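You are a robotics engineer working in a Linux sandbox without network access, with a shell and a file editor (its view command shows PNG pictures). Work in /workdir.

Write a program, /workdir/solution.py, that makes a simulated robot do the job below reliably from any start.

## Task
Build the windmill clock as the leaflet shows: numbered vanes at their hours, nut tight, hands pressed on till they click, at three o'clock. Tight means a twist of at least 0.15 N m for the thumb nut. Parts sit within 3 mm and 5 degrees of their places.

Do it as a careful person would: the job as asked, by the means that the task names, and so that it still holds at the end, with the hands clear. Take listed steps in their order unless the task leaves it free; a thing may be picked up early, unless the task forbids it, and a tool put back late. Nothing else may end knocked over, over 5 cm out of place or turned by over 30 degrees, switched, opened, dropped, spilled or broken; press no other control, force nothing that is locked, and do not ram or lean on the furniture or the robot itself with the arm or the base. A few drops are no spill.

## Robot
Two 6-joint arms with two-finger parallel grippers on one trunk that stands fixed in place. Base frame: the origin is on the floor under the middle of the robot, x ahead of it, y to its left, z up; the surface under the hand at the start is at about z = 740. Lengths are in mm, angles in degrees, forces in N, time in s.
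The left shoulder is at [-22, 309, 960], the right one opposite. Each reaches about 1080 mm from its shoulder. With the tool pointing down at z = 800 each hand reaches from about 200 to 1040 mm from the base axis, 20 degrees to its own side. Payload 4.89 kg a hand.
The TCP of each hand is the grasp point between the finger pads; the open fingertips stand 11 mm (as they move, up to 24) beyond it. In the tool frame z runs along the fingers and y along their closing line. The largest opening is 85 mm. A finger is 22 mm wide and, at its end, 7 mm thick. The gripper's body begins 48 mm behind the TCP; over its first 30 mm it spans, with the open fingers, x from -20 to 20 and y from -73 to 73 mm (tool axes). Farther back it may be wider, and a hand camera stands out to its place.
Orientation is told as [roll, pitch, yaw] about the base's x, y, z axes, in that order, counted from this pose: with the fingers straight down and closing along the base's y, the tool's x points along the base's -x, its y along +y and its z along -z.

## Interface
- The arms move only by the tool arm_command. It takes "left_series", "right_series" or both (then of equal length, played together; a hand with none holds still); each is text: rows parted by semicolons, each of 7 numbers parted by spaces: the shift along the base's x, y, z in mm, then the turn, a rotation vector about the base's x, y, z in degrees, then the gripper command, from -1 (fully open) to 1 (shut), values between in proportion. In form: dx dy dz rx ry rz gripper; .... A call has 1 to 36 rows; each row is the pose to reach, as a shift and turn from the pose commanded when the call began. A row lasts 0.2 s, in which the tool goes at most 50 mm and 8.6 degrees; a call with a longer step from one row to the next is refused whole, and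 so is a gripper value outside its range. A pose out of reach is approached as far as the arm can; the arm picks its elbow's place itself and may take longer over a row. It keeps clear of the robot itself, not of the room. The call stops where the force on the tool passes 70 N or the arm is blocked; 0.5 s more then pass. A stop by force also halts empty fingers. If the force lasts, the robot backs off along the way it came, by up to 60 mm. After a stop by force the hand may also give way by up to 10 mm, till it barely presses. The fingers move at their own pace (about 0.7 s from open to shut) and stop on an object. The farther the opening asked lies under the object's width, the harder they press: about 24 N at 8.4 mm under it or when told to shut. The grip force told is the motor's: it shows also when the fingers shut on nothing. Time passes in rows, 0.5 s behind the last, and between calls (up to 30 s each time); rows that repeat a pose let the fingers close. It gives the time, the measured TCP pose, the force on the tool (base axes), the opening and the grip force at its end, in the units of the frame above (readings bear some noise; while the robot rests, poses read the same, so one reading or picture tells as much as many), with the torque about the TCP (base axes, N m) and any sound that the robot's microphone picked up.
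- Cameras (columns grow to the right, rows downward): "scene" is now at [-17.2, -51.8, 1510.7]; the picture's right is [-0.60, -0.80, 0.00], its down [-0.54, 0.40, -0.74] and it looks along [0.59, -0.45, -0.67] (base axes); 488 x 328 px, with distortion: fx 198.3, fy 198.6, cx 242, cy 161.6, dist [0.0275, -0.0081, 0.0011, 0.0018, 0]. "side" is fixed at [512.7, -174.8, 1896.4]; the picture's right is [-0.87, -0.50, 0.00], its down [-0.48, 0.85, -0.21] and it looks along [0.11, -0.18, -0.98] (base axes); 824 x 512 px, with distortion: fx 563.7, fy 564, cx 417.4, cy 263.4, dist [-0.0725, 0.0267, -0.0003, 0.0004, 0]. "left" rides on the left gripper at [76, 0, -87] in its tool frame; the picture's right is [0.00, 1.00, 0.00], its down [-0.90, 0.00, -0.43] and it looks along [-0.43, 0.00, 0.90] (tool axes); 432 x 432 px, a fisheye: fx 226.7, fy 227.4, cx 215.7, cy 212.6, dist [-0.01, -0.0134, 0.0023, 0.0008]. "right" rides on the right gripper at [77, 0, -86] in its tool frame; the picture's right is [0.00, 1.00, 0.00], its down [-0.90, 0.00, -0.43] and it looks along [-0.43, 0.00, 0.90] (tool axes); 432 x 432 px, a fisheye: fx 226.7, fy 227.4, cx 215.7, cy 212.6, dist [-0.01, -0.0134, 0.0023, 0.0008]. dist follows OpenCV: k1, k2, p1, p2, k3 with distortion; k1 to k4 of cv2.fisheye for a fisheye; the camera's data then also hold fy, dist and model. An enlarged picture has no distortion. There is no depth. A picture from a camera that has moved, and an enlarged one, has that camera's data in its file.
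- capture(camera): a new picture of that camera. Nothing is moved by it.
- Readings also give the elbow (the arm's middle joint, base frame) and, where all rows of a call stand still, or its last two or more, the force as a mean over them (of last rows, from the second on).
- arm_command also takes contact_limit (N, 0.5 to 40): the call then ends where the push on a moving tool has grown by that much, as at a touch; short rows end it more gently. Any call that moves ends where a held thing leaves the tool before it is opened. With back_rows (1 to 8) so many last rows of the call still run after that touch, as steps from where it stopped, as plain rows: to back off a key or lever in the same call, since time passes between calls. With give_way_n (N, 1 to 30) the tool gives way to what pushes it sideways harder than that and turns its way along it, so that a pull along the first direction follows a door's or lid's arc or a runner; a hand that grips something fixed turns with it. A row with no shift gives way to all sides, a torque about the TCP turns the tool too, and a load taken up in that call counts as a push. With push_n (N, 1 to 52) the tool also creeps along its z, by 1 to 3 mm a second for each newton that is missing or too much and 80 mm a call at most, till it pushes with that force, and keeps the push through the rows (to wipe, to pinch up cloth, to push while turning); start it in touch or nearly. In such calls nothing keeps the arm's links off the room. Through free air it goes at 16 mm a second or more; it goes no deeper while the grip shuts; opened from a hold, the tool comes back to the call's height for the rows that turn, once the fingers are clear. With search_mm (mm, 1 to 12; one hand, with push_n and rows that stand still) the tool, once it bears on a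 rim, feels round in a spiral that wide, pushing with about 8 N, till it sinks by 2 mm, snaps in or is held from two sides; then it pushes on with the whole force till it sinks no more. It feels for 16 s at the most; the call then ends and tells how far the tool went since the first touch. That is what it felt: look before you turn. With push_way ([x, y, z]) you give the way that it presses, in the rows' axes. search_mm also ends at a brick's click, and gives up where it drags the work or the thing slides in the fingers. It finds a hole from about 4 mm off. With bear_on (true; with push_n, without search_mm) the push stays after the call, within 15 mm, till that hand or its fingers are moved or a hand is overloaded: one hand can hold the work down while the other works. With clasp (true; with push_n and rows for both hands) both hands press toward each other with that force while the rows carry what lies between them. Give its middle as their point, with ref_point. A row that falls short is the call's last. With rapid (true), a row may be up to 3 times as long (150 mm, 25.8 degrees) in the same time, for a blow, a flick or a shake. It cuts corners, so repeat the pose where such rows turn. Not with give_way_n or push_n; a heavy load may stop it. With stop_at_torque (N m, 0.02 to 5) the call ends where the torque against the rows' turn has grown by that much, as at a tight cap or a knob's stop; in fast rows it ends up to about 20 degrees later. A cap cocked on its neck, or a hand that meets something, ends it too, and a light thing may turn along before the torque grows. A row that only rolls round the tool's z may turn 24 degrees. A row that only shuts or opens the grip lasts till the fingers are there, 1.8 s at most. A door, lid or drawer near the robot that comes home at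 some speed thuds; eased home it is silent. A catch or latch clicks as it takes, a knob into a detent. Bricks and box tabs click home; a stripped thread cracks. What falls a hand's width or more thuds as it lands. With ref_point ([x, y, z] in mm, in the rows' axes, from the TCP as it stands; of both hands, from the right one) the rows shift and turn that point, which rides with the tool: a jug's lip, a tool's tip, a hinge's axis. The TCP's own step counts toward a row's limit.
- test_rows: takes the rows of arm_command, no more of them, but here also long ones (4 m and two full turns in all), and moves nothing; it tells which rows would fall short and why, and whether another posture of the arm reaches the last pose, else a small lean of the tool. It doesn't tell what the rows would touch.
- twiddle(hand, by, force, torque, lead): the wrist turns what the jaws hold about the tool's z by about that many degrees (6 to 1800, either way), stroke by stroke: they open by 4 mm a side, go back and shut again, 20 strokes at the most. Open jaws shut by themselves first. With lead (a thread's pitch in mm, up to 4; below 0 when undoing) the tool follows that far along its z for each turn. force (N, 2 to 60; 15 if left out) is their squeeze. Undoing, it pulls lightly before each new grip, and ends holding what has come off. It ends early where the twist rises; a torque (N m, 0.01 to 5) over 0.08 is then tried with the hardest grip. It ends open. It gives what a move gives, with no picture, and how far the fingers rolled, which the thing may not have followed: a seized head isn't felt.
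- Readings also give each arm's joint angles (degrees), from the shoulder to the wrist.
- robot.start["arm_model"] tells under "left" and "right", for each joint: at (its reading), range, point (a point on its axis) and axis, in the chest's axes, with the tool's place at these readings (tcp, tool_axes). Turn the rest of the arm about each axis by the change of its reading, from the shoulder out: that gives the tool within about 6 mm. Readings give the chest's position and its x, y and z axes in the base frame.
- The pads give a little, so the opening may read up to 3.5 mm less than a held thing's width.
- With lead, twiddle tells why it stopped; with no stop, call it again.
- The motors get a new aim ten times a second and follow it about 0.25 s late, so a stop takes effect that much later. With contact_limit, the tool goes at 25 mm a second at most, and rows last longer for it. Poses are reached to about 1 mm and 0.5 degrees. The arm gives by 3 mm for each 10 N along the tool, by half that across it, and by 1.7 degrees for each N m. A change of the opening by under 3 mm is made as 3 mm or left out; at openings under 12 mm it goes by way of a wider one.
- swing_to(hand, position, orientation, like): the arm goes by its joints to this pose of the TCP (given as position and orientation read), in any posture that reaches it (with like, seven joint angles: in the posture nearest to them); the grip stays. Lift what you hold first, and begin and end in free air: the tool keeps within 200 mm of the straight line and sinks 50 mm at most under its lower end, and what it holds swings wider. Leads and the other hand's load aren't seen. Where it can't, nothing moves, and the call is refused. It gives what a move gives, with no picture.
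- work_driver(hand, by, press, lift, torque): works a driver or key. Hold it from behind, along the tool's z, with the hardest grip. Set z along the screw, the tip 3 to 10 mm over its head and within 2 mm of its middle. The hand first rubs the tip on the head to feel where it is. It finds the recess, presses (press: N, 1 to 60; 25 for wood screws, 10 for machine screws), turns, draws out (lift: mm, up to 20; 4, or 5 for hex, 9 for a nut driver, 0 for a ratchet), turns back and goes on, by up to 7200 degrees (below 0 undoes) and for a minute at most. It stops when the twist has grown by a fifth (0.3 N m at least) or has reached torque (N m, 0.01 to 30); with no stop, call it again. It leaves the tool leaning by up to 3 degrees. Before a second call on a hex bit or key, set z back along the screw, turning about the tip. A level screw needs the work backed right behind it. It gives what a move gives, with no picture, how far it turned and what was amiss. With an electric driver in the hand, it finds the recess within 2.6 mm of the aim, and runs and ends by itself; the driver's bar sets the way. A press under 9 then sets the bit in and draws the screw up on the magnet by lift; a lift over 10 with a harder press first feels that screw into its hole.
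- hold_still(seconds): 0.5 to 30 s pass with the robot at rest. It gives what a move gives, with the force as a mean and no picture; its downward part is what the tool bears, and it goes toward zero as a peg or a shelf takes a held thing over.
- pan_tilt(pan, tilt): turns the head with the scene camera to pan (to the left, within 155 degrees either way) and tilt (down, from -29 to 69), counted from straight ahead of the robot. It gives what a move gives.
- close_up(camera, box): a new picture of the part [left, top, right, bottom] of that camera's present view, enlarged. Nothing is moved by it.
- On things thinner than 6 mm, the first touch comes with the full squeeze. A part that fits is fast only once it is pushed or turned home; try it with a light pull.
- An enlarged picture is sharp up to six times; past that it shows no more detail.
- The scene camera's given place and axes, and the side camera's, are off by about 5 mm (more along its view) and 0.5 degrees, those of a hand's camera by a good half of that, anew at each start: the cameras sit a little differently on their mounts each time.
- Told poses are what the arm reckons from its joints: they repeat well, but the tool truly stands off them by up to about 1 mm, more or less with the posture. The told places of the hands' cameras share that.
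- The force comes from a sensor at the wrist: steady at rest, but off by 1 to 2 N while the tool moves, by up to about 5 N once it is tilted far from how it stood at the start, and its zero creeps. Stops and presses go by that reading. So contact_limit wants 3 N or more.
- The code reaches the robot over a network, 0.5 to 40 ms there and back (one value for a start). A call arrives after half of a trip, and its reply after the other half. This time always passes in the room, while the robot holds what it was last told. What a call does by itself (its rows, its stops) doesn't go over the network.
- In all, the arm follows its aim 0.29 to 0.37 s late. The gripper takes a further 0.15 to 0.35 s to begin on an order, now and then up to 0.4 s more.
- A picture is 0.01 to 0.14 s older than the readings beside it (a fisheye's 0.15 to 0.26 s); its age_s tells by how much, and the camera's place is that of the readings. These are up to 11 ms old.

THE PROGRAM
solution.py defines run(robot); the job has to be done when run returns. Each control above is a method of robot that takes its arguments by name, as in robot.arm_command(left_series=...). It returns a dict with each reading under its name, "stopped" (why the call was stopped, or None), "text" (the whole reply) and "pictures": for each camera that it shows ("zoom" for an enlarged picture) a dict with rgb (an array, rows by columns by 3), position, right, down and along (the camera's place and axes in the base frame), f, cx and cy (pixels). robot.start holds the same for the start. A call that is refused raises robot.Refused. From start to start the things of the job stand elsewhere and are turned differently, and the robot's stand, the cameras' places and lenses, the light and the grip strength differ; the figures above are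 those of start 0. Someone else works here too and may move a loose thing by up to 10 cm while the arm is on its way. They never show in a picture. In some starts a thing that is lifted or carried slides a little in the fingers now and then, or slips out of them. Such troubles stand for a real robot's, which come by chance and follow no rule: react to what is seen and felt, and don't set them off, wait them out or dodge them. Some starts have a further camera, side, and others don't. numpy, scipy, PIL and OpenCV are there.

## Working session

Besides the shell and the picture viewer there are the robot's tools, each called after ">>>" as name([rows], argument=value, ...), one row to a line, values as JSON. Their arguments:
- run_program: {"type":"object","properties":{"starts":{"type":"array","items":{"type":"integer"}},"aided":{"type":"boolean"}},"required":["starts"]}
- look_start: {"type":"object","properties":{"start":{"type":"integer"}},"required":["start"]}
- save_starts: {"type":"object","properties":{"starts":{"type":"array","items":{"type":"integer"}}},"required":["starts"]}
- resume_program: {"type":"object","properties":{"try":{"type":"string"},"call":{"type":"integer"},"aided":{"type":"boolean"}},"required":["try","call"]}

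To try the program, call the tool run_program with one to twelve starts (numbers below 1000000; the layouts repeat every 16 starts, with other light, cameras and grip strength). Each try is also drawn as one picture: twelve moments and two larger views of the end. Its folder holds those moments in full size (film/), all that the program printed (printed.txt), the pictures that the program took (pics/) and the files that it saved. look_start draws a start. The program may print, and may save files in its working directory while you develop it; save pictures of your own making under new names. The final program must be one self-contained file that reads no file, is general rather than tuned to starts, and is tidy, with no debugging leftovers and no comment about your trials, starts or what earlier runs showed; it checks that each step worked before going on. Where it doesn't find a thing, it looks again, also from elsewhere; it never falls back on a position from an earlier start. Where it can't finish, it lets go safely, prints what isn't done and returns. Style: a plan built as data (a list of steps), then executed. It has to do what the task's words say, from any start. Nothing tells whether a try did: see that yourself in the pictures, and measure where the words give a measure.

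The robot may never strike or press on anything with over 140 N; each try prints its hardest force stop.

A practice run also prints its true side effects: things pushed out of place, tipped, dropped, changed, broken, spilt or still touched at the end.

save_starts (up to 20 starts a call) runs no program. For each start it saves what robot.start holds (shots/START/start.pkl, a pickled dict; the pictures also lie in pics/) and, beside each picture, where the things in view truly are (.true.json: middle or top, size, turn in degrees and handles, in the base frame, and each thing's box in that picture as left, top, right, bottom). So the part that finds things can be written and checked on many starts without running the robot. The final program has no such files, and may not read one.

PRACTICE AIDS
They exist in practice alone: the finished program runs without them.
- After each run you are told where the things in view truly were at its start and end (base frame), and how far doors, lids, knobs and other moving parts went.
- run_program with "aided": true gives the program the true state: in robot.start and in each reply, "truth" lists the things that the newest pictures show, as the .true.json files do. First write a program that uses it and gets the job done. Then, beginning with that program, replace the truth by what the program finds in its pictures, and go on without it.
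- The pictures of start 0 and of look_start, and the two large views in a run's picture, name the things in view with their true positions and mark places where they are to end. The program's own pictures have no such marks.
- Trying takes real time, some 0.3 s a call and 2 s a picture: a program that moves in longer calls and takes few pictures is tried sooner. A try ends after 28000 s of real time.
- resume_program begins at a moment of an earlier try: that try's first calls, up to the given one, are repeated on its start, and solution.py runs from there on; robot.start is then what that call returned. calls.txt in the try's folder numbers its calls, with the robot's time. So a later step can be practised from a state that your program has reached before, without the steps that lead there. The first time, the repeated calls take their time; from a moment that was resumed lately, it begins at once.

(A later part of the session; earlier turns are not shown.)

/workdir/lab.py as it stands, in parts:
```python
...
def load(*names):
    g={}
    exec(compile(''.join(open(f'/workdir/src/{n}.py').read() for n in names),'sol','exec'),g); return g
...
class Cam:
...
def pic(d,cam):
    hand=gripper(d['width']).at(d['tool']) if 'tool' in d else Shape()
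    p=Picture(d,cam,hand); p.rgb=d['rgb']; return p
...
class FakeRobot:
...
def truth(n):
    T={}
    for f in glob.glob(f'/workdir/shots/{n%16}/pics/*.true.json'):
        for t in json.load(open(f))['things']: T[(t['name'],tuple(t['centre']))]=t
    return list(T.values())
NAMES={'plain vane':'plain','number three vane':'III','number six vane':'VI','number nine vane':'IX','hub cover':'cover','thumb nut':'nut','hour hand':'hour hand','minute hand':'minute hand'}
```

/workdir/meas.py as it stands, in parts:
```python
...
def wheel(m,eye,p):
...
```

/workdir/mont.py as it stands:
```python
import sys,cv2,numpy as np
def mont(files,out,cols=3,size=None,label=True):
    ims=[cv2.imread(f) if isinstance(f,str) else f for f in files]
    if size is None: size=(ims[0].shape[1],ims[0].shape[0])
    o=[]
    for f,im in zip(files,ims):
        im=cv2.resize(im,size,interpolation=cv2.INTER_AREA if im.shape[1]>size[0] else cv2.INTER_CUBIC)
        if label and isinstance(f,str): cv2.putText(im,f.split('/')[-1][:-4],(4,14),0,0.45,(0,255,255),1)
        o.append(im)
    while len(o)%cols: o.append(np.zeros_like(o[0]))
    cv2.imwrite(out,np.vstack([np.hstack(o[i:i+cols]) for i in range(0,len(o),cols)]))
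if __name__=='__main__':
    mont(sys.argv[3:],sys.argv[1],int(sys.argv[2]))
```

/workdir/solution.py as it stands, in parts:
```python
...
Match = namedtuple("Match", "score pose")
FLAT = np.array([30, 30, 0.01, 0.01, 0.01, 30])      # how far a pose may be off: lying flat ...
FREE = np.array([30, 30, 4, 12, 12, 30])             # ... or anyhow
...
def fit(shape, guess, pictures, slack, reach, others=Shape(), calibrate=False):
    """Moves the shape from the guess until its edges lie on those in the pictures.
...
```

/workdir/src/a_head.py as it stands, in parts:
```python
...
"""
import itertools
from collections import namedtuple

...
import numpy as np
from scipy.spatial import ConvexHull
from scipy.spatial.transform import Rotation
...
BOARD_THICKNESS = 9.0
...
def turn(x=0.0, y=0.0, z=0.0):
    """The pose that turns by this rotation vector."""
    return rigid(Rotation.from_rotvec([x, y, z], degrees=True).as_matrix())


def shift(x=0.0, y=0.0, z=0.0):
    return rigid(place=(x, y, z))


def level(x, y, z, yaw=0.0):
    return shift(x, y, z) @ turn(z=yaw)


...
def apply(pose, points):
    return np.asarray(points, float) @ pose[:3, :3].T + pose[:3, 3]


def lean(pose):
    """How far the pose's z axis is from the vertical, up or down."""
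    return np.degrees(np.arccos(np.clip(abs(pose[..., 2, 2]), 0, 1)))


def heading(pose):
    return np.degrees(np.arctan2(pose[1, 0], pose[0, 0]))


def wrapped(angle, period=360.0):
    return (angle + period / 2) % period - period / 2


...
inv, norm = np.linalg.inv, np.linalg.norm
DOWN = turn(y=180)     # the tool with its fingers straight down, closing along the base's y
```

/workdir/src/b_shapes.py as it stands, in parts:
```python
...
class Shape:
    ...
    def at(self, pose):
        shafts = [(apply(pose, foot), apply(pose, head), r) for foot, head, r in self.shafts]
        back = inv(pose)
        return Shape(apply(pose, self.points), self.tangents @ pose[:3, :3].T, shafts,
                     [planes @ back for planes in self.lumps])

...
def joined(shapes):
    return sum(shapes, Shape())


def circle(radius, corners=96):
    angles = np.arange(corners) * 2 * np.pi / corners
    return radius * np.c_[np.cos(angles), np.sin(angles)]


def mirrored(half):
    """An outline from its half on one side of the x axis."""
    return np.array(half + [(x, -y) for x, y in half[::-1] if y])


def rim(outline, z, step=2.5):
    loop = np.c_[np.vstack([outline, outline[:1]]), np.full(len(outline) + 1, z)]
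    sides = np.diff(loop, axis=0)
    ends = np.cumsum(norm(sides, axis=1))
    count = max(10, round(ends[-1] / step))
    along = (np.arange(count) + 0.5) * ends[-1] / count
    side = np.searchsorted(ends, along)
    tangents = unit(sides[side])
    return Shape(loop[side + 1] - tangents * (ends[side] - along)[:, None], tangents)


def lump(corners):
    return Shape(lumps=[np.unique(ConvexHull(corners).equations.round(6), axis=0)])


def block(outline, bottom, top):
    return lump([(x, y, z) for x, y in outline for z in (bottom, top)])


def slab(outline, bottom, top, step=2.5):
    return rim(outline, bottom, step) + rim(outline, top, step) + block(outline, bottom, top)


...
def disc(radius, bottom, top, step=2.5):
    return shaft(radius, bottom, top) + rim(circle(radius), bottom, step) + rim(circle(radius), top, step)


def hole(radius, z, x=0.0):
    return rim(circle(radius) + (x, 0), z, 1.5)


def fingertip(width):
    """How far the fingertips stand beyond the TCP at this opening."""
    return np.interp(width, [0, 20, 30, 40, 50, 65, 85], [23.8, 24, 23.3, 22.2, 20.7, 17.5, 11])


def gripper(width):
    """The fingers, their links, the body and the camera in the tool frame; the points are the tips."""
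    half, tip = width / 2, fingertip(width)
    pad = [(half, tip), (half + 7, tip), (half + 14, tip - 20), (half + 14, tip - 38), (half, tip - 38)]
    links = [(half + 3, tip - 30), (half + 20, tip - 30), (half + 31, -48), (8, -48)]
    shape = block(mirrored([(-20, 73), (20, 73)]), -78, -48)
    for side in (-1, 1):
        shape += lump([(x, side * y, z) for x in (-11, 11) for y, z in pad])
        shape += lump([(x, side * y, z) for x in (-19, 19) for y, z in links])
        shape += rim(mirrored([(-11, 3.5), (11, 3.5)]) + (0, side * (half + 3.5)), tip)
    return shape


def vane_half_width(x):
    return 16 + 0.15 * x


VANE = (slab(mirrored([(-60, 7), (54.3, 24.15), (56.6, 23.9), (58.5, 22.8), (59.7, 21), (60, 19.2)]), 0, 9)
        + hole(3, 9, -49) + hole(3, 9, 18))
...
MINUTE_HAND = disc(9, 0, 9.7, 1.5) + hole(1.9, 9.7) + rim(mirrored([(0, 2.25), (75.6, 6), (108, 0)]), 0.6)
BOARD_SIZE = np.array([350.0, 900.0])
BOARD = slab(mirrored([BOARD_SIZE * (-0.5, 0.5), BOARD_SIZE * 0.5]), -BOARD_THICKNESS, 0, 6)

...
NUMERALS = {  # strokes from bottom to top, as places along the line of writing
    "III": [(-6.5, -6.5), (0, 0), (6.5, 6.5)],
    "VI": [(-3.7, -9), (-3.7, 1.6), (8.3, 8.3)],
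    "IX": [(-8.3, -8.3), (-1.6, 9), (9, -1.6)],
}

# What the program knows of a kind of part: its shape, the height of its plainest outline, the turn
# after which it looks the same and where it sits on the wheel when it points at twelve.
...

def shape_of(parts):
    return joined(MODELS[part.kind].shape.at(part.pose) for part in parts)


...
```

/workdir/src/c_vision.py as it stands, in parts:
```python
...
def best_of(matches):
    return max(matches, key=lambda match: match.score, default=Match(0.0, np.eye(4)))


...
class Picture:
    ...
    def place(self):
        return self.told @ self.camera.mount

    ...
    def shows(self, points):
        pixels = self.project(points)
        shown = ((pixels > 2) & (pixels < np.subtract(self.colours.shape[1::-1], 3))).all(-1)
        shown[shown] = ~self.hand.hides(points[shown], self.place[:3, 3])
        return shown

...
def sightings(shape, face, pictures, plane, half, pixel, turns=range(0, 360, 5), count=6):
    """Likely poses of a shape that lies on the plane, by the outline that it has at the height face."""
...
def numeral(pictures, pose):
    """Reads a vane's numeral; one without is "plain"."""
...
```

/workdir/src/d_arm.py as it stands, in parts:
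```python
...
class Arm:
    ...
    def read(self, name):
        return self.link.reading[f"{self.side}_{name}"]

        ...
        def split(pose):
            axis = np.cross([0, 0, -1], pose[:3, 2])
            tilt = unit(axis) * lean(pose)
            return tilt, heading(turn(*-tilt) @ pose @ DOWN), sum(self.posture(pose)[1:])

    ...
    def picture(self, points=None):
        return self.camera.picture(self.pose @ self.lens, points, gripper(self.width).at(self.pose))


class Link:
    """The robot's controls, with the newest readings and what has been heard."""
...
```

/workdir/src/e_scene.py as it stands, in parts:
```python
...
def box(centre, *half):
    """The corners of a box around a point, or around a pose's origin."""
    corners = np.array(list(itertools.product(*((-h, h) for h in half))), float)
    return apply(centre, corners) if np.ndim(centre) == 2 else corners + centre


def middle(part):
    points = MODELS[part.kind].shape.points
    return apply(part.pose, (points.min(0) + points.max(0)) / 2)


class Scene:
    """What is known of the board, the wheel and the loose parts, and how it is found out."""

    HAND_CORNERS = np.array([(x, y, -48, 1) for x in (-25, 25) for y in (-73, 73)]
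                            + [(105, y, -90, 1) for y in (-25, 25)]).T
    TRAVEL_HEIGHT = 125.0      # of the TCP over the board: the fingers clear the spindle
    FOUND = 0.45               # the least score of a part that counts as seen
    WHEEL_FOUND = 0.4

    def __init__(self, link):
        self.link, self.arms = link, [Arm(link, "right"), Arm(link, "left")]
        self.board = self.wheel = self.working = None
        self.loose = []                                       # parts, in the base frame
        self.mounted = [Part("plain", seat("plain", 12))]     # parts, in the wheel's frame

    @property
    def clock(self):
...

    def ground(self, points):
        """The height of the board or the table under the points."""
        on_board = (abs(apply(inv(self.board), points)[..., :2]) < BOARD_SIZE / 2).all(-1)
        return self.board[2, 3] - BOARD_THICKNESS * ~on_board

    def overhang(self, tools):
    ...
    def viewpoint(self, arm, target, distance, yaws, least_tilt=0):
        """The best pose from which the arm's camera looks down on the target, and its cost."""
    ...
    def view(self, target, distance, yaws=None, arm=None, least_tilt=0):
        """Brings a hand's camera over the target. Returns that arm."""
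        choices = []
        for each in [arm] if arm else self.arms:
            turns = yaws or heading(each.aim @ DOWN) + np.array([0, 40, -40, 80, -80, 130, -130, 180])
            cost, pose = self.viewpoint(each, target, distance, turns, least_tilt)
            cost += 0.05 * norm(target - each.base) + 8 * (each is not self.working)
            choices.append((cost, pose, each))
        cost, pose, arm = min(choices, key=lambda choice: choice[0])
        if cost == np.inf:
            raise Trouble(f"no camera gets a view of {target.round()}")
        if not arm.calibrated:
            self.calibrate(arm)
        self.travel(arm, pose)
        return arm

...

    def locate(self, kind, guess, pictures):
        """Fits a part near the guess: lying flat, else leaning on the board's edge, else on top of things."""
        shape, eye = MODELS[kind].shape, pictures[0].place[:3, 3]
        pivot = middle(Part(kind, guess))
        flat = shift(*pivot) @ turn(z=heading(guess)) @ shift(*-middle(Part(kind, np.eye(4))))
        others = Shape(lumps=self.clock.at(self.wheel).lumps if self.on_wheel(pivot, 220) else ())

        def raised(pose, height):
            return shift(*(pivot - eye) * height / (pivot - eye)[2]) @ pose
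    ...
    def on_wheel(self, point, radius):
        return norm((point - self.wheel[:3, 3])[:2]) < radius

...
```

View /workdir/tmp/a.png

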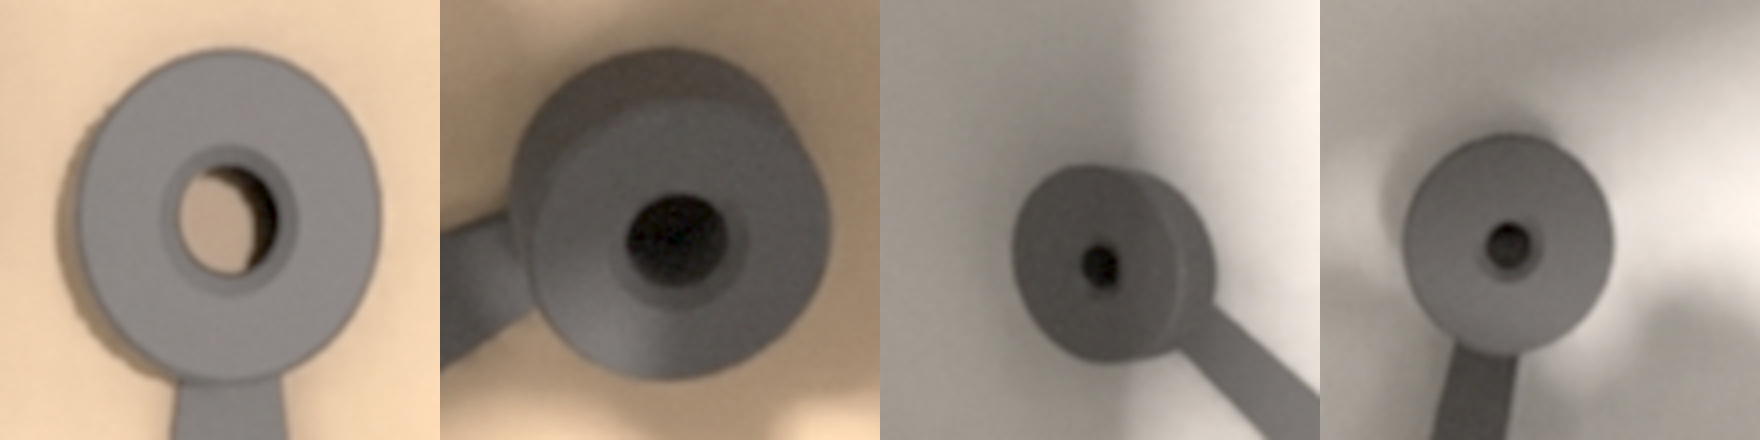

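```bash
cd /workdir && python3 - <<'E'
s=open('src/b_shapes.py').read()
old=s[s.index("def vane_half_width("):s.index("BOARD_SIZE =")]
new='''VANE = (slab(mirrored([(-59.9, 6.9), (54.1, 24), (56.2, 23.8), (58.1, 22.8), (59.4, 21.1), (59.8, 19)]), 0, 8.8)
        + hole(2.85, 8.8, -49) + hole(2.85, 8.8, 18))
COVER = disc(55.7, 0, 5.1, 4) + disc(19.9, 5.1, 15.2) + hole(4.35, 15.2)
NUT = slab(circle(13.5, 12), 0, 10, 1.4) + hole(4.3, 10)
HUB = disc(9, 0, 9.3, 1.5)
HOUR_HAND = HUB + hole(3, 8.6) + rim(mirrored([(0, 2.25), (51.9, 9.3), (74.4, 0)]), 0.6)
MINUTE_HAND = HUB + hole(1.9, 8.6) + rim(mirrored([(0, 2.25), (75.6, 6.2), (108.3, 0)]), 0.6)
'''
s=s.replace(old,new)
old=s[s.index("def gripper("):s.index("VANE = (")]
new='''@functools.lru_cache(None)
def gripper(width):
    """The fingers, their links and the body in the tool frame, with points on the outer corners."""
    half, tip = width / 2, fingertip(width)
    pad = [(half, tip), (half + 7, tip), (half + 14, tip - 20), (half + 14, tip - 38), (half, tip - 38)]
    links = [(half + 6, tip - 32), (half + 20, tip - 32), (half + 31, -48), (12, -48)]
    shape = block(rectangle(20, 73), -78, -48) + rim(rectangle(20, 73), -48, 10)
    for side in (-1, 1):
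        shape += lump([(x, side * y, z) for x in (-11, 11) for y, z in pad])
        shape += lump([(x, side * y, z) for x in (-19, 19) for y, z in links])
        shape += rim(rectangle(11, 3.5) + (0, side * (half + 3.5)), tip, 2)
    return shape


CAMERA_HOUSING = slab(rectangle(40, 25) + (60, 0), -115, -68, 10)
'''
s=s.replace(old,new)
s=s.replace('''def rim(outline''','''def rectangle(x, y):
    return mirrored([(-x, y), (x, y)])


def rim(outline''')
s=s.replace("slab(mirrored([BOARD_SIZE * (-0.5, 0.5), BOARD_SIZE * 0.5]),","slab(rectangle(*BOARD_SIZE / 2),")
old=s[s.index("# What the program knows"):s.index("def shape_of")]
new='''Grasp = namedtuple("Grasp", "cost tool width opening")


def grasps(spots, yaws, floor=0.0):
    """Tool poses in a part's frame, for spots (x, width, cost) whose sides rise from this floor."""
    pitches = (0, -6, 6, -12, 12, -18, 18, -24, 24, -30, 30)
    return [Grasp(cost + 0.5 * abs(pitch) + extra,
                  shift(x, 0, floor + gap + 11 * np.sin(np.radians(abs(pitch)))) @ turn(z=yaw)
                  @ turn(y=pitch) @ DOWN @ shift(z=-fingertip(width)), round(width), round(width) + room)
            for x, width, cost in spots for yaw in yaws for pitch in pitches
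            for gap, room, extra in ((1.5, 16, 0), (1.5, 9, 6), (3.5, 9, 14))]


# A kind of part: its shape, the height of its plainest outline, the turn after which it looks the same,
# where it sits on the wheel when it points at twelve, how it can be held and how far the tool may lean there.
Model = namedtuple("Model", "shape face symmetry seat grasps most_lean")
VANE_SPOTS = [(x, 35.3 + 0.3 * x, 0.25 * abs(x - 15)) for x in range(-39, 43, 9)]
VANE_MODEL = Model(VANE, 8.8, 360, shift(92, 0, 20), grasps(VANE_SPOTS, (0, 180)), 25)
HUB_GRASPS = grasps([(0, 18, 0)], (0, 180))
MODELS = {
    **{name: VANE_MODEL for name in (*NUMERALS, "plain")},
    "cover": Model(COVER, 5.1, 30, shift(z=29), grasps([(0, 40, 0)], range(0, 360, 30), 5.1), 13),
    "nut": Model(NUT, 10, 30, shift(z=45), grasps([(0, 26, 0)], range(15, 360, 30)), 2),
    "hour hand": Model(HOUR_HAND, 0.6, 360, shift(z=57.5), HUB_GRASPS, 2),
    "minute hand": Model(MINUTE_HAND, 0.6, 360, shift(z=68), HUB_GRASPS, 2),
}


class Part:
    """A part and its pose; score tells how well it was seen."""

    def __init__(self, kind, pose, score=1.0):
        self.kind, self.pose, self.score, self.model = kind, pose, score, MODELS[kind]

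    @property
    def points(self):
        return apply(self.pose, self.model.shape.points)

    @property
    def middle(self):
        points = self.model.shape.points
        return apply(self.pose, (points.min(0) + points.max(0)) / 2)

    def is_at(self, other):
        """Whether the two can only be the same thing."""
        turned = abs(wrapped(heading(self.pose) - heading(other.pose), self.model.symmetry))
        return self.model is other.model and norm((self.middle - other.middle)[:2]) < (30 if turned < 20 else 12)


'''
s=s.replace(old,new)
s=s.replace("joined(MODELS[part.kind].shape.at(part.pose) for part in parts)","joined(part.model.shape.at(part.pose) for part in parts)")
open('src/b_shapes.py','w').write(s)
s=open('src/a_head.py').read()
s=s.replace("import itertools\n","import functools\nimport itertools\n").replace("from scipy.spatial import ConvexHull","from scipy.spatial import ConvexHull, KDTree")
open('src/a_head.py','w').write(s)
s=open('src/d_arm.py').read()
s=s.replace("gripper(self.width).at","gripper(round(self.width)).at")
open('src/d_arm.py','w').write(s)

s=open('src/e_scene.py').read()
s=s.replace('''def middle(part):
    points = MODELS[part.kind].shape.points
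    return apply(part.pose, (points.min(0) + points.max(0)) / 2)


''','''def around(points, margin):
    return (points[::5, None] + box(np.zeros(3), margin, margin, 0)).reshape(-1, 3)


''')
s=s.replace('''    def ground(self, points):
        """The height of the board or the table under the points."""
        on_board = (abs(apply(inv(self.board), points)[..., :2]) < BOARD_SIZE / 2).all(-1)
        return self.board[2, 3] - BOARD_THICKNESS * ~on_board
''','''    def heights(self, points, margin=0.0):
        """How high the points are over the board, widened by the margin, or over the table."""
        local = apply(inv(self.board), points)
        return local[..., 2] + BOARD_THICKNESS * (abs(local[..., :2]) > BOARD_SIZE / 2 + margin).any(-1)
''')
s=s.replace('''    FOUND = 0.45               # the least score of a part that counts as seen
    WHEEL_FOUND = 0.4
''','''    FOUND = 0.5                # the least score of a part that counts as seen
    WHEEL_FOUND = 0.4
    STATIONS = [(0, -330, 0), (0, 330, 0), (0, 0, 0),      # x, y and yaw on the board, to survey from
                (40, -440, 90), (40, 440, 90), (0, -150, 90), (0, 150, 90)]
''')
s=s[:s.index("    def locate(")]+'''    def on_wheel(self, part, radius=160):
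        return norm((part.points - self.wheel[:3, 3])[:, :2], axis=1).min() < radius

    def locate(self, guess, pictures):
        """Fits a part near the guess: lying flat, else leaning on the board's edge, else on other things."""
        shape, eye, pivot = guess.model.shape, pictures[0].place[:3, 3], guess.middle
        pictures = [picture for picture in pictures if picture.shows(guess.points).mean() > 0.1] or pictures
        flat = shift(*pivot) @ turn(z=heading(guess.pose)) @ shift(*-apply(inv(guess.pose), pivot))
        crowded = self.on_wheel(guess) or any(
            not part.is_at(guess) and KDTree(part.points[:, :2]).query(guess.points[:, :2])[0].min() < 2
            for part in self.loose)

        def raised(pose, height):
            return shift(*(pivot - eye) * height / (pivot - eye)[2]) @ pose

        def resting(pose, height=0):
            for _ in range(2):
                pose = raised(pose, height - self.heights(apply(pose, shape.points)).min())
            return pose

        def tilted(*angles):
            return [shift(*pivot) @ turn(*angle * way) @ shift(*-pivot) @ flat
                    for angle in angles for way in circle(1, 8)]

        def likely(match, stage):
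            points = apply(match.pose, shape.points)
            sunk, afloat = -self.heights(points, -2.5).min(), self.heights(points, 2.5).min() * (not crowded)
            return Match(match.score - 0.04 * stage - 0.03 * max(sunk - 2, afloat - 2, 0), match.pose)

        top = self.board[2, 3] - flat[2, 3]
        stages = [(FLAT, [raised(flat, top), raised(flat, top - BOARD_THICKNESS)]),
                  (FREE, [guess.pose] + [resting(pose) for pose in tilted(8, 20, 35)])]
        if crowded:
            stages.append((FREE, [resting(pose, h) for pose in [flat] + tilted(15) for h in (10, 20, 32, 50)]))
        best = Match(0.0, guess.pose)
        for stage, (slack, starts) in enumerate(stages):
            if best.score < 0.8:
                best = best_of([best] + [likely(fit(shape, start, pictures, slack, 4), stage) for start in starts])
        kind = numeral(pictures, best.pose) if guess.model is VANE_MODEL else guess.kind
        return Part(kind or guess.kind, best.pose, best.score * bool(kind))

    def sighted(self, kind, pictures, plane, half, count):
        model = MODELS[kind]
        return [Part(kind, pose, score) for score, pose in
                sightings(model.shape, model.face, pictures, plane, half, 1.3, range(0, model.symmetry, 5), count)]

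    def recognise(self, pictures, plane, half, kinds):
        """The loose parts of these kinds that the pictures show around the plane's origin."""
        guesses = self.sighted("plain", pictures, plane, half, 20) if "plain" in kinds else []
        for kind in kinds:
            if MODELS[kind] is not VANE_MODEL:
                guesses += self.sighted(kind, pictures, plane, half, 3)
        mounted, found = [Part(part.kind, self.wheel @ part.pose) for part in self.mounted], []
        for guess in sorted(guesses, key=lambda part: -part.score):
            sure = [part for part in mounted + found if part.score > 0.75]
            if guess.score > 0.45 and not any(guess.is_at(part) for part in sure):
                found.append(self.locate(guess, pictures))
        found = sorted(found, key=lambda part: -part.score)
        return [part for k, part in enumerate(found) if part.score > self.FOUND
                and not any(part.is_at(other) for other in mounted + found[:k])]

    def survey(self, x, y, yaw, wanted):
        """Notes the loose parts around this place on the board; wanted counts those still to be mounted."""
        plane, half = self.board @ level(x, y, 0, yaw), (220, 270)
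        arm = self.view(plane[:3, 3], 500, heading(plane) + np.array([0, 180, 30, -30]))
        tiles = [arm.picture(box(plane @ shift(*corner), 115, 140, 0)) for corner in rectangle(105, 130)]
        edges = fit(BOARD, self.board, tiles, FLAT, 15)
        if edges.score > 0.5 and abs(y) > 250:
            self.board = edges.pose
        self.loose = [part for part in self.loose
                      if (abs(apply(inv(plane), part.middle)[:2]) > np.subtract(half, 50)).any()]
        found = self.recognise(tiles, plane, half, [kind for kind in wanted if wanted[kind]])
        found += [part for part in self.loose if not any(part.is_at(other) for other in found)]
        found.sort(key=lambda part: -part.score)
        self.loose = [part for k, part in enumerate(found)
                      if [other.kind for other in found[:k]].count(part.kind) < wanted[part.kind]]

    def examine(self, part, arm):
        """Looks at a loose part from near by and notes its exact pose."""
        self.view(part.middle, 200, arm=arm)
        picture = arm.picture(around(part.points, 18))
        seen = self.locate(part, [picture])
        if seen.score < 0.7:
            plane = level(*part.middle[:2], part.pose[2, 3])
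            others = [self.locate(guess, [picture]) for guess in self.sighted(part.kind, [picture], plane, (80, 80), 3)]
            seen = max([seen] + [other for other in others if norm(other.middle - part.middle) < 30],
                       key=lambda each: each.score)
        return seen
'''
s=s.replace("turns = yaws or heading(each.aim @ DOWN) + np.array([0, 40, -40, 80, -80, 130, -130, 180])","near = heading(each.aim @ DOWN) + np.array([0, 40, -40, 80, -80, 130, -130, 180])")
s=s.replace("self.viewpoint(each, target, distance, turns, least_tilt)","self.viewpoint(each, target, distance, near if yaws is None else yaws, least_tilt)")
open('src/e_scene.py','w').write(s)
E
cat > tmp/t7.py <<'E'
from lab import *
cal=pickle.load(open('tmp/cal.pkl','rb'))
R={}
for r in sorted(glob.glob('runs/016_start*')):
    n=int(r.split('start')[1]); D=pickle.load(open(r+'/pics.pkl','rb')); T=[t for t in truth(n) if t['name'] in NAMES]
    st=pickle.load(open(r+'/state.pkl','rb')) if n!=4 else None
    if st is None: continue
    S=Scene(Link(FakeRobot(n))); V=[d for d in D if d['tag']=='survey']; R[n]=[]
    for k in range(0,len(V),4):
        mount,W=cal[r,V[k]['cam']]; cam=Cam(mount); P=[pic(d,cam) for d in V[k:k+4]]; S.wheel=W
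        b=fit(BOARD,W,P,FLAT,15); S.board=b.pose
        t0=time.time(); F=S.recognise(P,st['board']@shift(0,-330 if k==0 else 330,0),(220,270),list(MODELS)); t0=time.time()-t0
        good=[];bad=[];seen=set()
        for p in F:
            c=p.middle; sc=p.score; j=min(range(len(T)),key=lambda j:norm(np.array(T[j]['centre'])-c)); t=T[j]; d=norm(np.array(t['centre'])-c)
            if d<12 and NAMES[t['name']]==p.kind and j not in seen:
                R[n].append((p.kind,p.pose)); seen.add(j); good.append('%s %.2f'%(p.kind[:4],sc)+('' if d<3 and abs(lean(p.pose)-t['tilt'])<3 else ' d%.0f t%.0f/%.0f'%(d,lean(p.pose),t['tilt'])))
            elif d>30: bad.append('%s %.2f'%(p.kind[:4],sc))
            else: bad.append('(%s %.2f)'%(p.kind[:4],sc))
        miss=[t['name'] for j,t in enumerate(T) if j not in seen and (apply(inv(W),t['centre'])[1]<0)==(k==0)]
        print(n,k,'%.0fs'%t0,'board %.2f'%b.score,'|',', '.join(good),'| BAD',bad[:4],'MISS' if miss else '',miss or '')
    R[n]=(R[n],W,S.board)
pickle.dump(R,open('tmp/layouts.pkl','wb'))
E
python3 < tmp/t7.py
```

```text
1 0 9s board 0.86 | plai 0.94, VI 0.94, minu 0.81, plai 0.81, cove 0.78, nut 0.76, hour 0.74 | BAD ['(hour 0.59)', 'plai 0.54']  
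1 4 8s board 0.61 | IX 0.97, III 0.91, plai 0.90, plai 0.89, plai 0.88, plai 0.86, plai 0.86, plai 0.83 | BAD ['minu 0.52']  
10 0 8s board 0.71 | VI 0.93, plai 0.92, minu 0.86 d4 t0/0, plai 0.81 d3 t0/0, hour 0.79 d3 t0/0, cove 0.78 d4 t0/0, nut 0.69 d6 t39/39 | BAD ['(hour 0.60)']  
10 4 8s board 0.84 | plai 0.95, plai 0.93, plai 0.87, plai 0.87, IX 0.87 d4 t8/0, plai 0.83, III 0.82, plai 0.78 | BAD ['(minu 0.54)']  
2 0 8s board 0.75 | VI 0.94, plai 0.93, nut 0.83, plai 0.81, hour 0.79, cove 0.79, minu 0.77 d4 t0/0 | BAD ['plai 0.52']  
2 4 7s board 0.81 | IX 0.96, plai 0.91, plai 0.88, plai 0.86, plai 0.85, III 0.84, plai 0.83, plai 0.69 | BAD []  
5 0 8s board 0.76 | VI 0.94, plai 0.93, minu 0.85, nut 0.84, plai 0.83, cove 0.83, hour 0.81 | BAD ['(hour 0.56)']  
5 4 6s board 0.88 | IX 0.97, plai 0.90, plai 0.88, plai 0.88, plai 0.86, III 0.85, plai 0.82, plai 0.78 d2 t12/9 | BAD ['plai 0.52']  
6 0 8s board 0.81 | plai 0.94, VI 0.93, plai 0.84, nut 0.83, cove 0.79, minu 0.76 d3 t0/0, hour 0.74 | BAD ['(hour 0.59)', 'plai 0.55', 'plai 0.53']  
6 4 7s board 0.81 | IX 0.96, plai 0.92, plai 0.90, plai 0.87, III 0.84, plai 0.84, plai 0.80 d3 t9/7, plai 0.73 | BAD ['(minu 0.54)', 'plai 0.53']  
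7 0 7s board 0.81 | VI 0.95, plai 0.93, minu 0.83, nut 0.83, plai 0.81, hour 0.77, cove 0.70 | BAD ['(hour 0.59)']  
7 4 6s board 0.86 | IX 0.97, plai 0.91, plai 0.89, plai 0.88, plai 0.87, III 0.86, plai 0.83, plai 0.82 | BAD []  
9 0 7s board 0.73 | VI 0.95, plai 0.94, nut 0.86, hour 0.85, plai 0.83, cove 0.81, minu 0.70 d4 t0/5 | BAD ['(hour 0.57)', 'minu 0.53']  
9 4 6s board 0.69 | IX 0.97, plai 0.88, plai 0.87, III 0.86, plai 0.83, plai 0.81, plai 0.79 d2 t5/0, plai 0.75 | BAD ['(minu 0.55)']  
```

```bash
cd /workdir && ls && wc -l src/* && cat src/a_head.py src/b_shapes.py
```

```text
dev.py
exp
lab.py
meas.py
meas2.py
mont.py
pics
runs
shots
show.py
solution.py
src
start0
tmp
   87 src/a_head.py
  214 src/b_shapes.py
  218 src/c_vision.py
  132 src/d_arm.py
  240 src/e_scene.py
  891 total
"""Builds the windmill clock: vanes, hub cover, thumb nut, hour hand and minute hand.

Parts are found by fitting their edges in the hand cameras' pictures. Each is picked up, measured
again in the fingers, set on its place under a force limit and checked before the next step begins.
Lengths are in mm and angles in degrees; a pose is a 4 x 4 matrix in the robot's base frame.
"""
import functools
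import itertools
from collections import namedtuple

import cv2
import numpy as np
from scipy.spatial import ConvexHull, KDTree
from scipy.spatial.transform import Rotation

# The leaflet's steps: (what to do, kind of part, hour at which it points).
PLAN = (
    [("set_vane", "III", 3), ("set_vane", "VI", 6), ("set_vane", "IX", 9)]
    + [("set_vane", "plain", hour) for hour in (1, 2, 4, 5, 7, 8, 10, 11)]
    + [("set_cover", "cover", 12), ("screw_nut", "nut", 12),
       ("press_hand", "hour hand", 3), ("press_hand", "minute hand", 12)]
)

TABLE = 740.0          # rough height of the table top
BOARD_THICKNESS = 9.0
FULL_OPENING = 85.0


class Trouble(Exception):
    """A step did not go as planned; it may be tried again."""


# ---------------------------------------------------------------- poses

def rigid(rotation=np.eye(3), place=(0, 0, 0)):
    pose = np.eye(4)
    pose[:3, :3], pose[:3, 3] = rotation, place
    return pose


def turn(x=0.0, y=0.0, z=0.0):
    """The pose that turns by this rotation vector."""
    return rigid(Rotation.from_rotvec([x, y, z], degrees=True).as_matrix())


def shift(x=0.0, y=0.0, z=0.0):
    return rigid(place=(x, y, z))


def level(x, y, z, yaw=0.0):
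    return shift(x, y, z) @ turn(z=yaw)


def nudged(pose, change):
    """The pose shifted by change[:3] and turned about its own origin by change[3:], base axes."""
    return rigid(turn(*change[3:])[:3, :3] @ pose[:3, :3], pose[:3, 3] + change[:3])


def difference(pose, start):
    """The change that nudges start to pose."""
    spin = Rotation.from_matrix(pose[:3, :3] @ start[:3, :3].T).as_rotvec(degrees=True)
    return np.r_[pose[:3, 3] - start[:3, 3], spin]


def apply(pose, points):
    return np.asarray(points, float) @ pose[:3, :3].T + pose[:3, 3]


def lean(pose):
    """How far the pose's z axis is from the vertical, up or down."""
    return np.degrees(np.arccos(np.clip(abs(pose[..., 2, 2]), 0, 1)))


def heading(pose):
    return np.degrees(np.arctan2(pose[1, 0], pose[0, 0]))


def wrapped(angle, period=360.0):
    return (angle + period / 2) % period - period / 2


def unit(vectors):
    return vectors / np.maximum(norm(vectors, axis=-1, keepdims=True), 1e-9)


inv, norm = np.linalg.inv, np.linalg.norm
DOWN = turn(y=180)     # the tool with its fingers straight down, closing along the base's y


# ---------------------------------------------------------------- shapes

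class Shape:
    """A thing as points along its edges, round shafts (foot, head, radius) and convex lumps."""

    def __init__(self, points=(), tangents=(), shafts=(), lumps=()):
        self.points, self.tangents = np.reshape(points, (-1, 3)), np.reshape(tangents, (-1, 3))
        self.shafts, self.lumps = list(shafts), list(lumps)

    def __add__(self, other):
        return Shape(np.vstack([self.points, other.points]),
                     np.vstack([self.tangents, other.tangents]),
                     self.shafts + other.shafts, self.lumps + other.lumps)

    def at(self, pose):
        shafts = [(apply(pose, foot), apply(pose, head), r) for foot, head, r in self.shafts]
        back = inv(pose)
        return Shape(apply(pose, self.points), self.tangents @ pose[:3, :3].T, shafts,
                     [planes @ back for planes in self.lumps])

    def clearance(self, points):
        """About how near the points come to the lumps; below zero if one is inside."""
        return min((points @ planes[:, :3].T + planes[:, 3]).max(1).min(initial=np.inf)
                   for planes in self.lumps)

    def hides(self, points, eye):
        hidden = np.zeros(len(points), bool)
        for planes in self.lumps:
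            outside = points @ planes[:, :3].T + planes[:, 3] + 0.15
            rate = (eye - points) @ planes[:, :3].T + 1e-9
            crossing = -outside / rate
            hidden |= (np.where(rate < 0, crossing, 0).max(1).clip(0)
                       < np.where(rate > 0, crossing, 1).min(1).clip(None, 1))
        return hidden

    def edges(self, eye):
        """The points and tangents of the edges and shaft outlines that face the eye."""
        points, tangents = [self.points], [self.tangents]
        for foot, head, radius in self.shafts:
            axis = unit(head - foot)
            toward = eye - foot - axis * np.dot(eye - foot, axis)
            sine = min(radius / max(norm(toward), 1e-6), 1)
            count = int(norm(head - foot) / 1.5)
            stem = foot + np.outer((np.arange(count) + 0.5) / count, head - foot)
            for side in (-1, 1):
                aside = side * np.sqrt(1 - sine ** 2) * np.cross(axis, unit(toward))
                points.append(stem + radius * (sine * unit(toward) + aside))
                tangents.append(np.tile(axis, (count, 1)))
        points, tangents = np.vstack(points), np.vstack(tangents)
        seen = ~self.hides(points, eye)
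        return points[seen], tangents[seen]


def joined(shapes):
    return sum(shapes, Shape())


def circle(radius, corners=96):
    angles = np.arange(corners) * 2 * np.pi / corners
    return radius * np.c_[np.cos(angles), np.sin(angles)]


def mirrored(half):
    """An outline from its half on one side of the x axis."""
    return np.array(half + [(x, -y) for x, y in half[::-1] if y])


def rectangle(x, y):
    return mirrored([(-x, y), (x, y)])


def rim(outline, z, step=2.5):
    loop = np.c_[np.vstack([outline, outline[:1]]), np.full(len(outline) + 1, z)]
    sides = np.diff(loop, axis=0)
    ends = np.cumsum(norm(sides, axis=1))
    count = max(10, round(ends[-1] / step))
    along = (np.arange(count) + 0.5) * ends[-1] / count
    side = np.searchsorted(ends, along)
    tangents = unit(sides[side])
    return Shape(loop[side + 1] - tangents * (ends[side] - along)[:, None], tangents)


def lump(corners):
    return Shape(lumps=[np.unique(ConvexHull(corners).equations.round(6), axis=0)])


def block(outline, bottom, top):
    return lump([(x, y, z) for x, y in outline for z in (bottom, top)])


def slab(outline, bottom, top, step=2.5):
    return rim(outline, bottom, step) + rim(outline, top, step) + block(outline, bottom, top)


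def shaft(radius, bottom, top):
    return (block(circle(radius, 24 if radius > 5 else 8), bottom, top)
            + Shape(shafts=[(np.array([0, 0, bottom]), np.array([0, 0, top]), radius)]))


def disc(radius, bottom, top, step=2.5):
    return shaft(radius, bottom, top) + rim(circle(radius), bottom, step) + rim(circle(radius), top, step)


def hole(radius, z, x=0.0):
    return rim(circle(radius) + (x, 0), z, 1.5)


def fingertip(width):
    """How far the fingertips stand beyond the TCP at this opening."""
    return np.interp(width, [0, 20, 30, 40, 50, 65, 85], [23.8, 24, 23.3, 22.2, 20.7, 17.5, 11])


@functools.lru_cache(None)
def gripper(width):
    """The fingers, their links and the body in the tool frame, with points on the outer corners."""
    half, tip = width / 2, fingertip(width)
    pad = [(half, tip), (half + 7, tip), (half + 14, tip - 20), (half + 14, tip - 38), (half, tip - 38)]
    links = [(half + 6, tip - 32), (half + 20, tip - 32), (half + 31, -48), (12, -48)]
    shape = block(rectangle(20, 73), -78, -48) + rim(rectangle(20, 73), -48, 10)
    for side in (-1, 1):
        shape += lump([(x, side * y, z) for x in (-11, 11) for y, z in pad])
        shape += lump([(x, side * y, z) for x in (-19, 19) for y, z in links])
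        shape += rim(rectangle(11, 3.5) + (0, side * (half + 3.5)), tip, 2)
    return shape


CAMERA_HOUSING = slab(rectangle(40, 25) + (60, 0), -115, -68, 10)
VANE = (slab(mirrored([(-59.9, 6.9), (54.1, 24), (56.2, 23.8), (58.1, 22.8), (59.4, 21.1), (59.8, 19)]), 0, 8.8)
        + hole(2.85, 8.8, -49) + hole(2.85, 8.8, 18))
COVER = disc(55.7, 0, 5.1, 4) + disc(19.9, 5.1, 15.2) + hole(4.35, 15.2)
NUT = slab(circle(13.5, 12), 0, 10, 1.4) + hole(4.3, 10)
HUB = disc(9, 0, 9.3, 1.5)
HOUR_HAND = HUB + hole(3, 8.6) + rim(mirrored([(0, 2.25), (51.9, 9.3), (74.4, 0)]), 0.6)
MINUTE_HAND = HUB + hole(1.9, 8.6) + rim(mirrored([(0, 2.25), (75.6, 6.2), (108.3, 0)]), 0.6)
BOARD_SIZE = np.array([350.0, 900.0])
BOARD = slab(rectangle(*BOARD_SIZE / 2), -BOARD_THICKNESS, 0, 6)


def clock_frame():
    """The wheel with its pins and spindle: origin on the board, x toward twelve o'clock."""
    inner, outer = circle(102.6, 24), circle(117.8, 24)
    shape = disc(53.5, 0, 20, 4) + shaft(4, 20, 55) + disc(2.85, 57, 67.5, 1) + shaft(1.75, 67.5, 75)
    shape += joined(rim(circle(radius), z, 5) for radius in (101.6, 117.8) for z in (1, 20))
    shape += joined(block([inner[k], outer[k], outer[k - 1], inner[k - 1]], 1, 20) for k in range(24))
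    shape += joined(slab(mirrored([(50, 6), (104, 6)]), 4, 17.5, 4).at(turn(z=a)) for a in (0, 120, 240))
    pin = shaft(2.4, 20, 24.6) + rim(circle(2.4), 20) + rim(circle(1.15), 28)
    return shape + joined(pin.at(turn(z=a) @ shift(r)) for a in range(0, 360, 30) for r in (43, 110))


FRAME = clock_frame()
NUMERALS = {  # strokes from bottom to top, as places along the line of writing
    "III": [(-6.5, -6.5), (0, 0), (6.5, 6.5)],
    "VI": [(-3.7, -9), (-3.7, 1.6), (8.3, 8.3)],
    "IX": [(-8.3, -8.3), (-1.6, 9), (9, -1.6)],
}


Grasp = namedtuple("Grasp", "cost tool width opening")


def grasps(spots, yaws, floor=0.0):
    """Tool poses in a part's frame, for spots (x, width, cost) whose sides rise from this floor."""
    pitches = (0, -6, 6, -12, 12, -18, 18, -24, 24, -30, 30)
    return [Grasp(cost + 0.5 * abs(pitch) + extra,
                  shift(x, 0, floor + gap + 11 * np.sin(np.radians(abs(pitch)))) @ turn(z=yaw)
                  @ turn(y=pitch) @ DOWN @ shift(z=-fingertip(width)), round(width), round(width) + room)
            for x, width, cost in spots for yaw in yaws for pitch in pitches
            for gap, room, extra in ((1.5, 16, 0), (1.5, 9, 6), (3.5, 9, 14))]


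# A kind of part: its shape, the height of its plainest outline, the turn after which it looks the same,
# where it sits on the wheel when it points at twelve, how it can be held and how far the tool may lean there.
Model = namedtuple("Model", "shape face symmetry seat grasps most_lean")
VANE_SPOTS = [(x, 35.3 + 0.3 * x, 0.25 * abs(x - 15)) for x in range(-39, 43, 9)]
VANE_MODEL = Model(VANE, 8.8, 360, shift(92, 0, 20), grasps(VANE_SPOTS, (0, 180)), 25)
HUB_GRASPS = grasps([(0, 18, 0)], (0, 180))
MODELS = {
    **{name: VANE_MODEL for name in (*NUMERALS, "plain")},
    "cover": Model(COVER, 5.1, 30, shift(z=29), grasps([(0, 40, 0)], range(0, 360, 30), 5.1), 13),
    "nut": Model(NUT, 10, 30, shift(z=45), grasps([(0, 26, 0)], range(15, 360, 30)), 2),
    "hour hand": Model(HOUR_HAND, 0.6, 360, shift(z=57.5), HUB_GRASPS, 2),
    "minute hand": Model(MINUTE_HAND, 0.6, 360, shift(z=68), HUB_GRASPS, 2),
}


class Part:
    """A part and its pose; score tells how well it was seen."""

    def __init__(self, kind, pose, score=1.0):
        self.kind, self.pose, self.score, self.model = kind, pose, score, MODELS[kind]

    @property
    def points(self):
        return apply(self.pose, self.model.shape.points)

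    @property
    def middle(self):
        points = self.model.shape.points
        return apply(self.pose, (points.min(0) + points.max(0)) / 2)

    def is_at(self, other):
        """Whether the two can only be the same thing."""
        turned = abs(wrapped(heading(self.pose) - heading(other.pose), self.model.symmetry))
        return self.model is other.model and norm((self.middle - other.middle)[:2]) < (30 if turned < 20 else 12)


def shape_of(parts):
    return joined(part.model.shape.at(part.pose) for part in parts)


def seat(kind, hour):
    return turn(z=-30 * hour) @ MODELS[kind].seat
```

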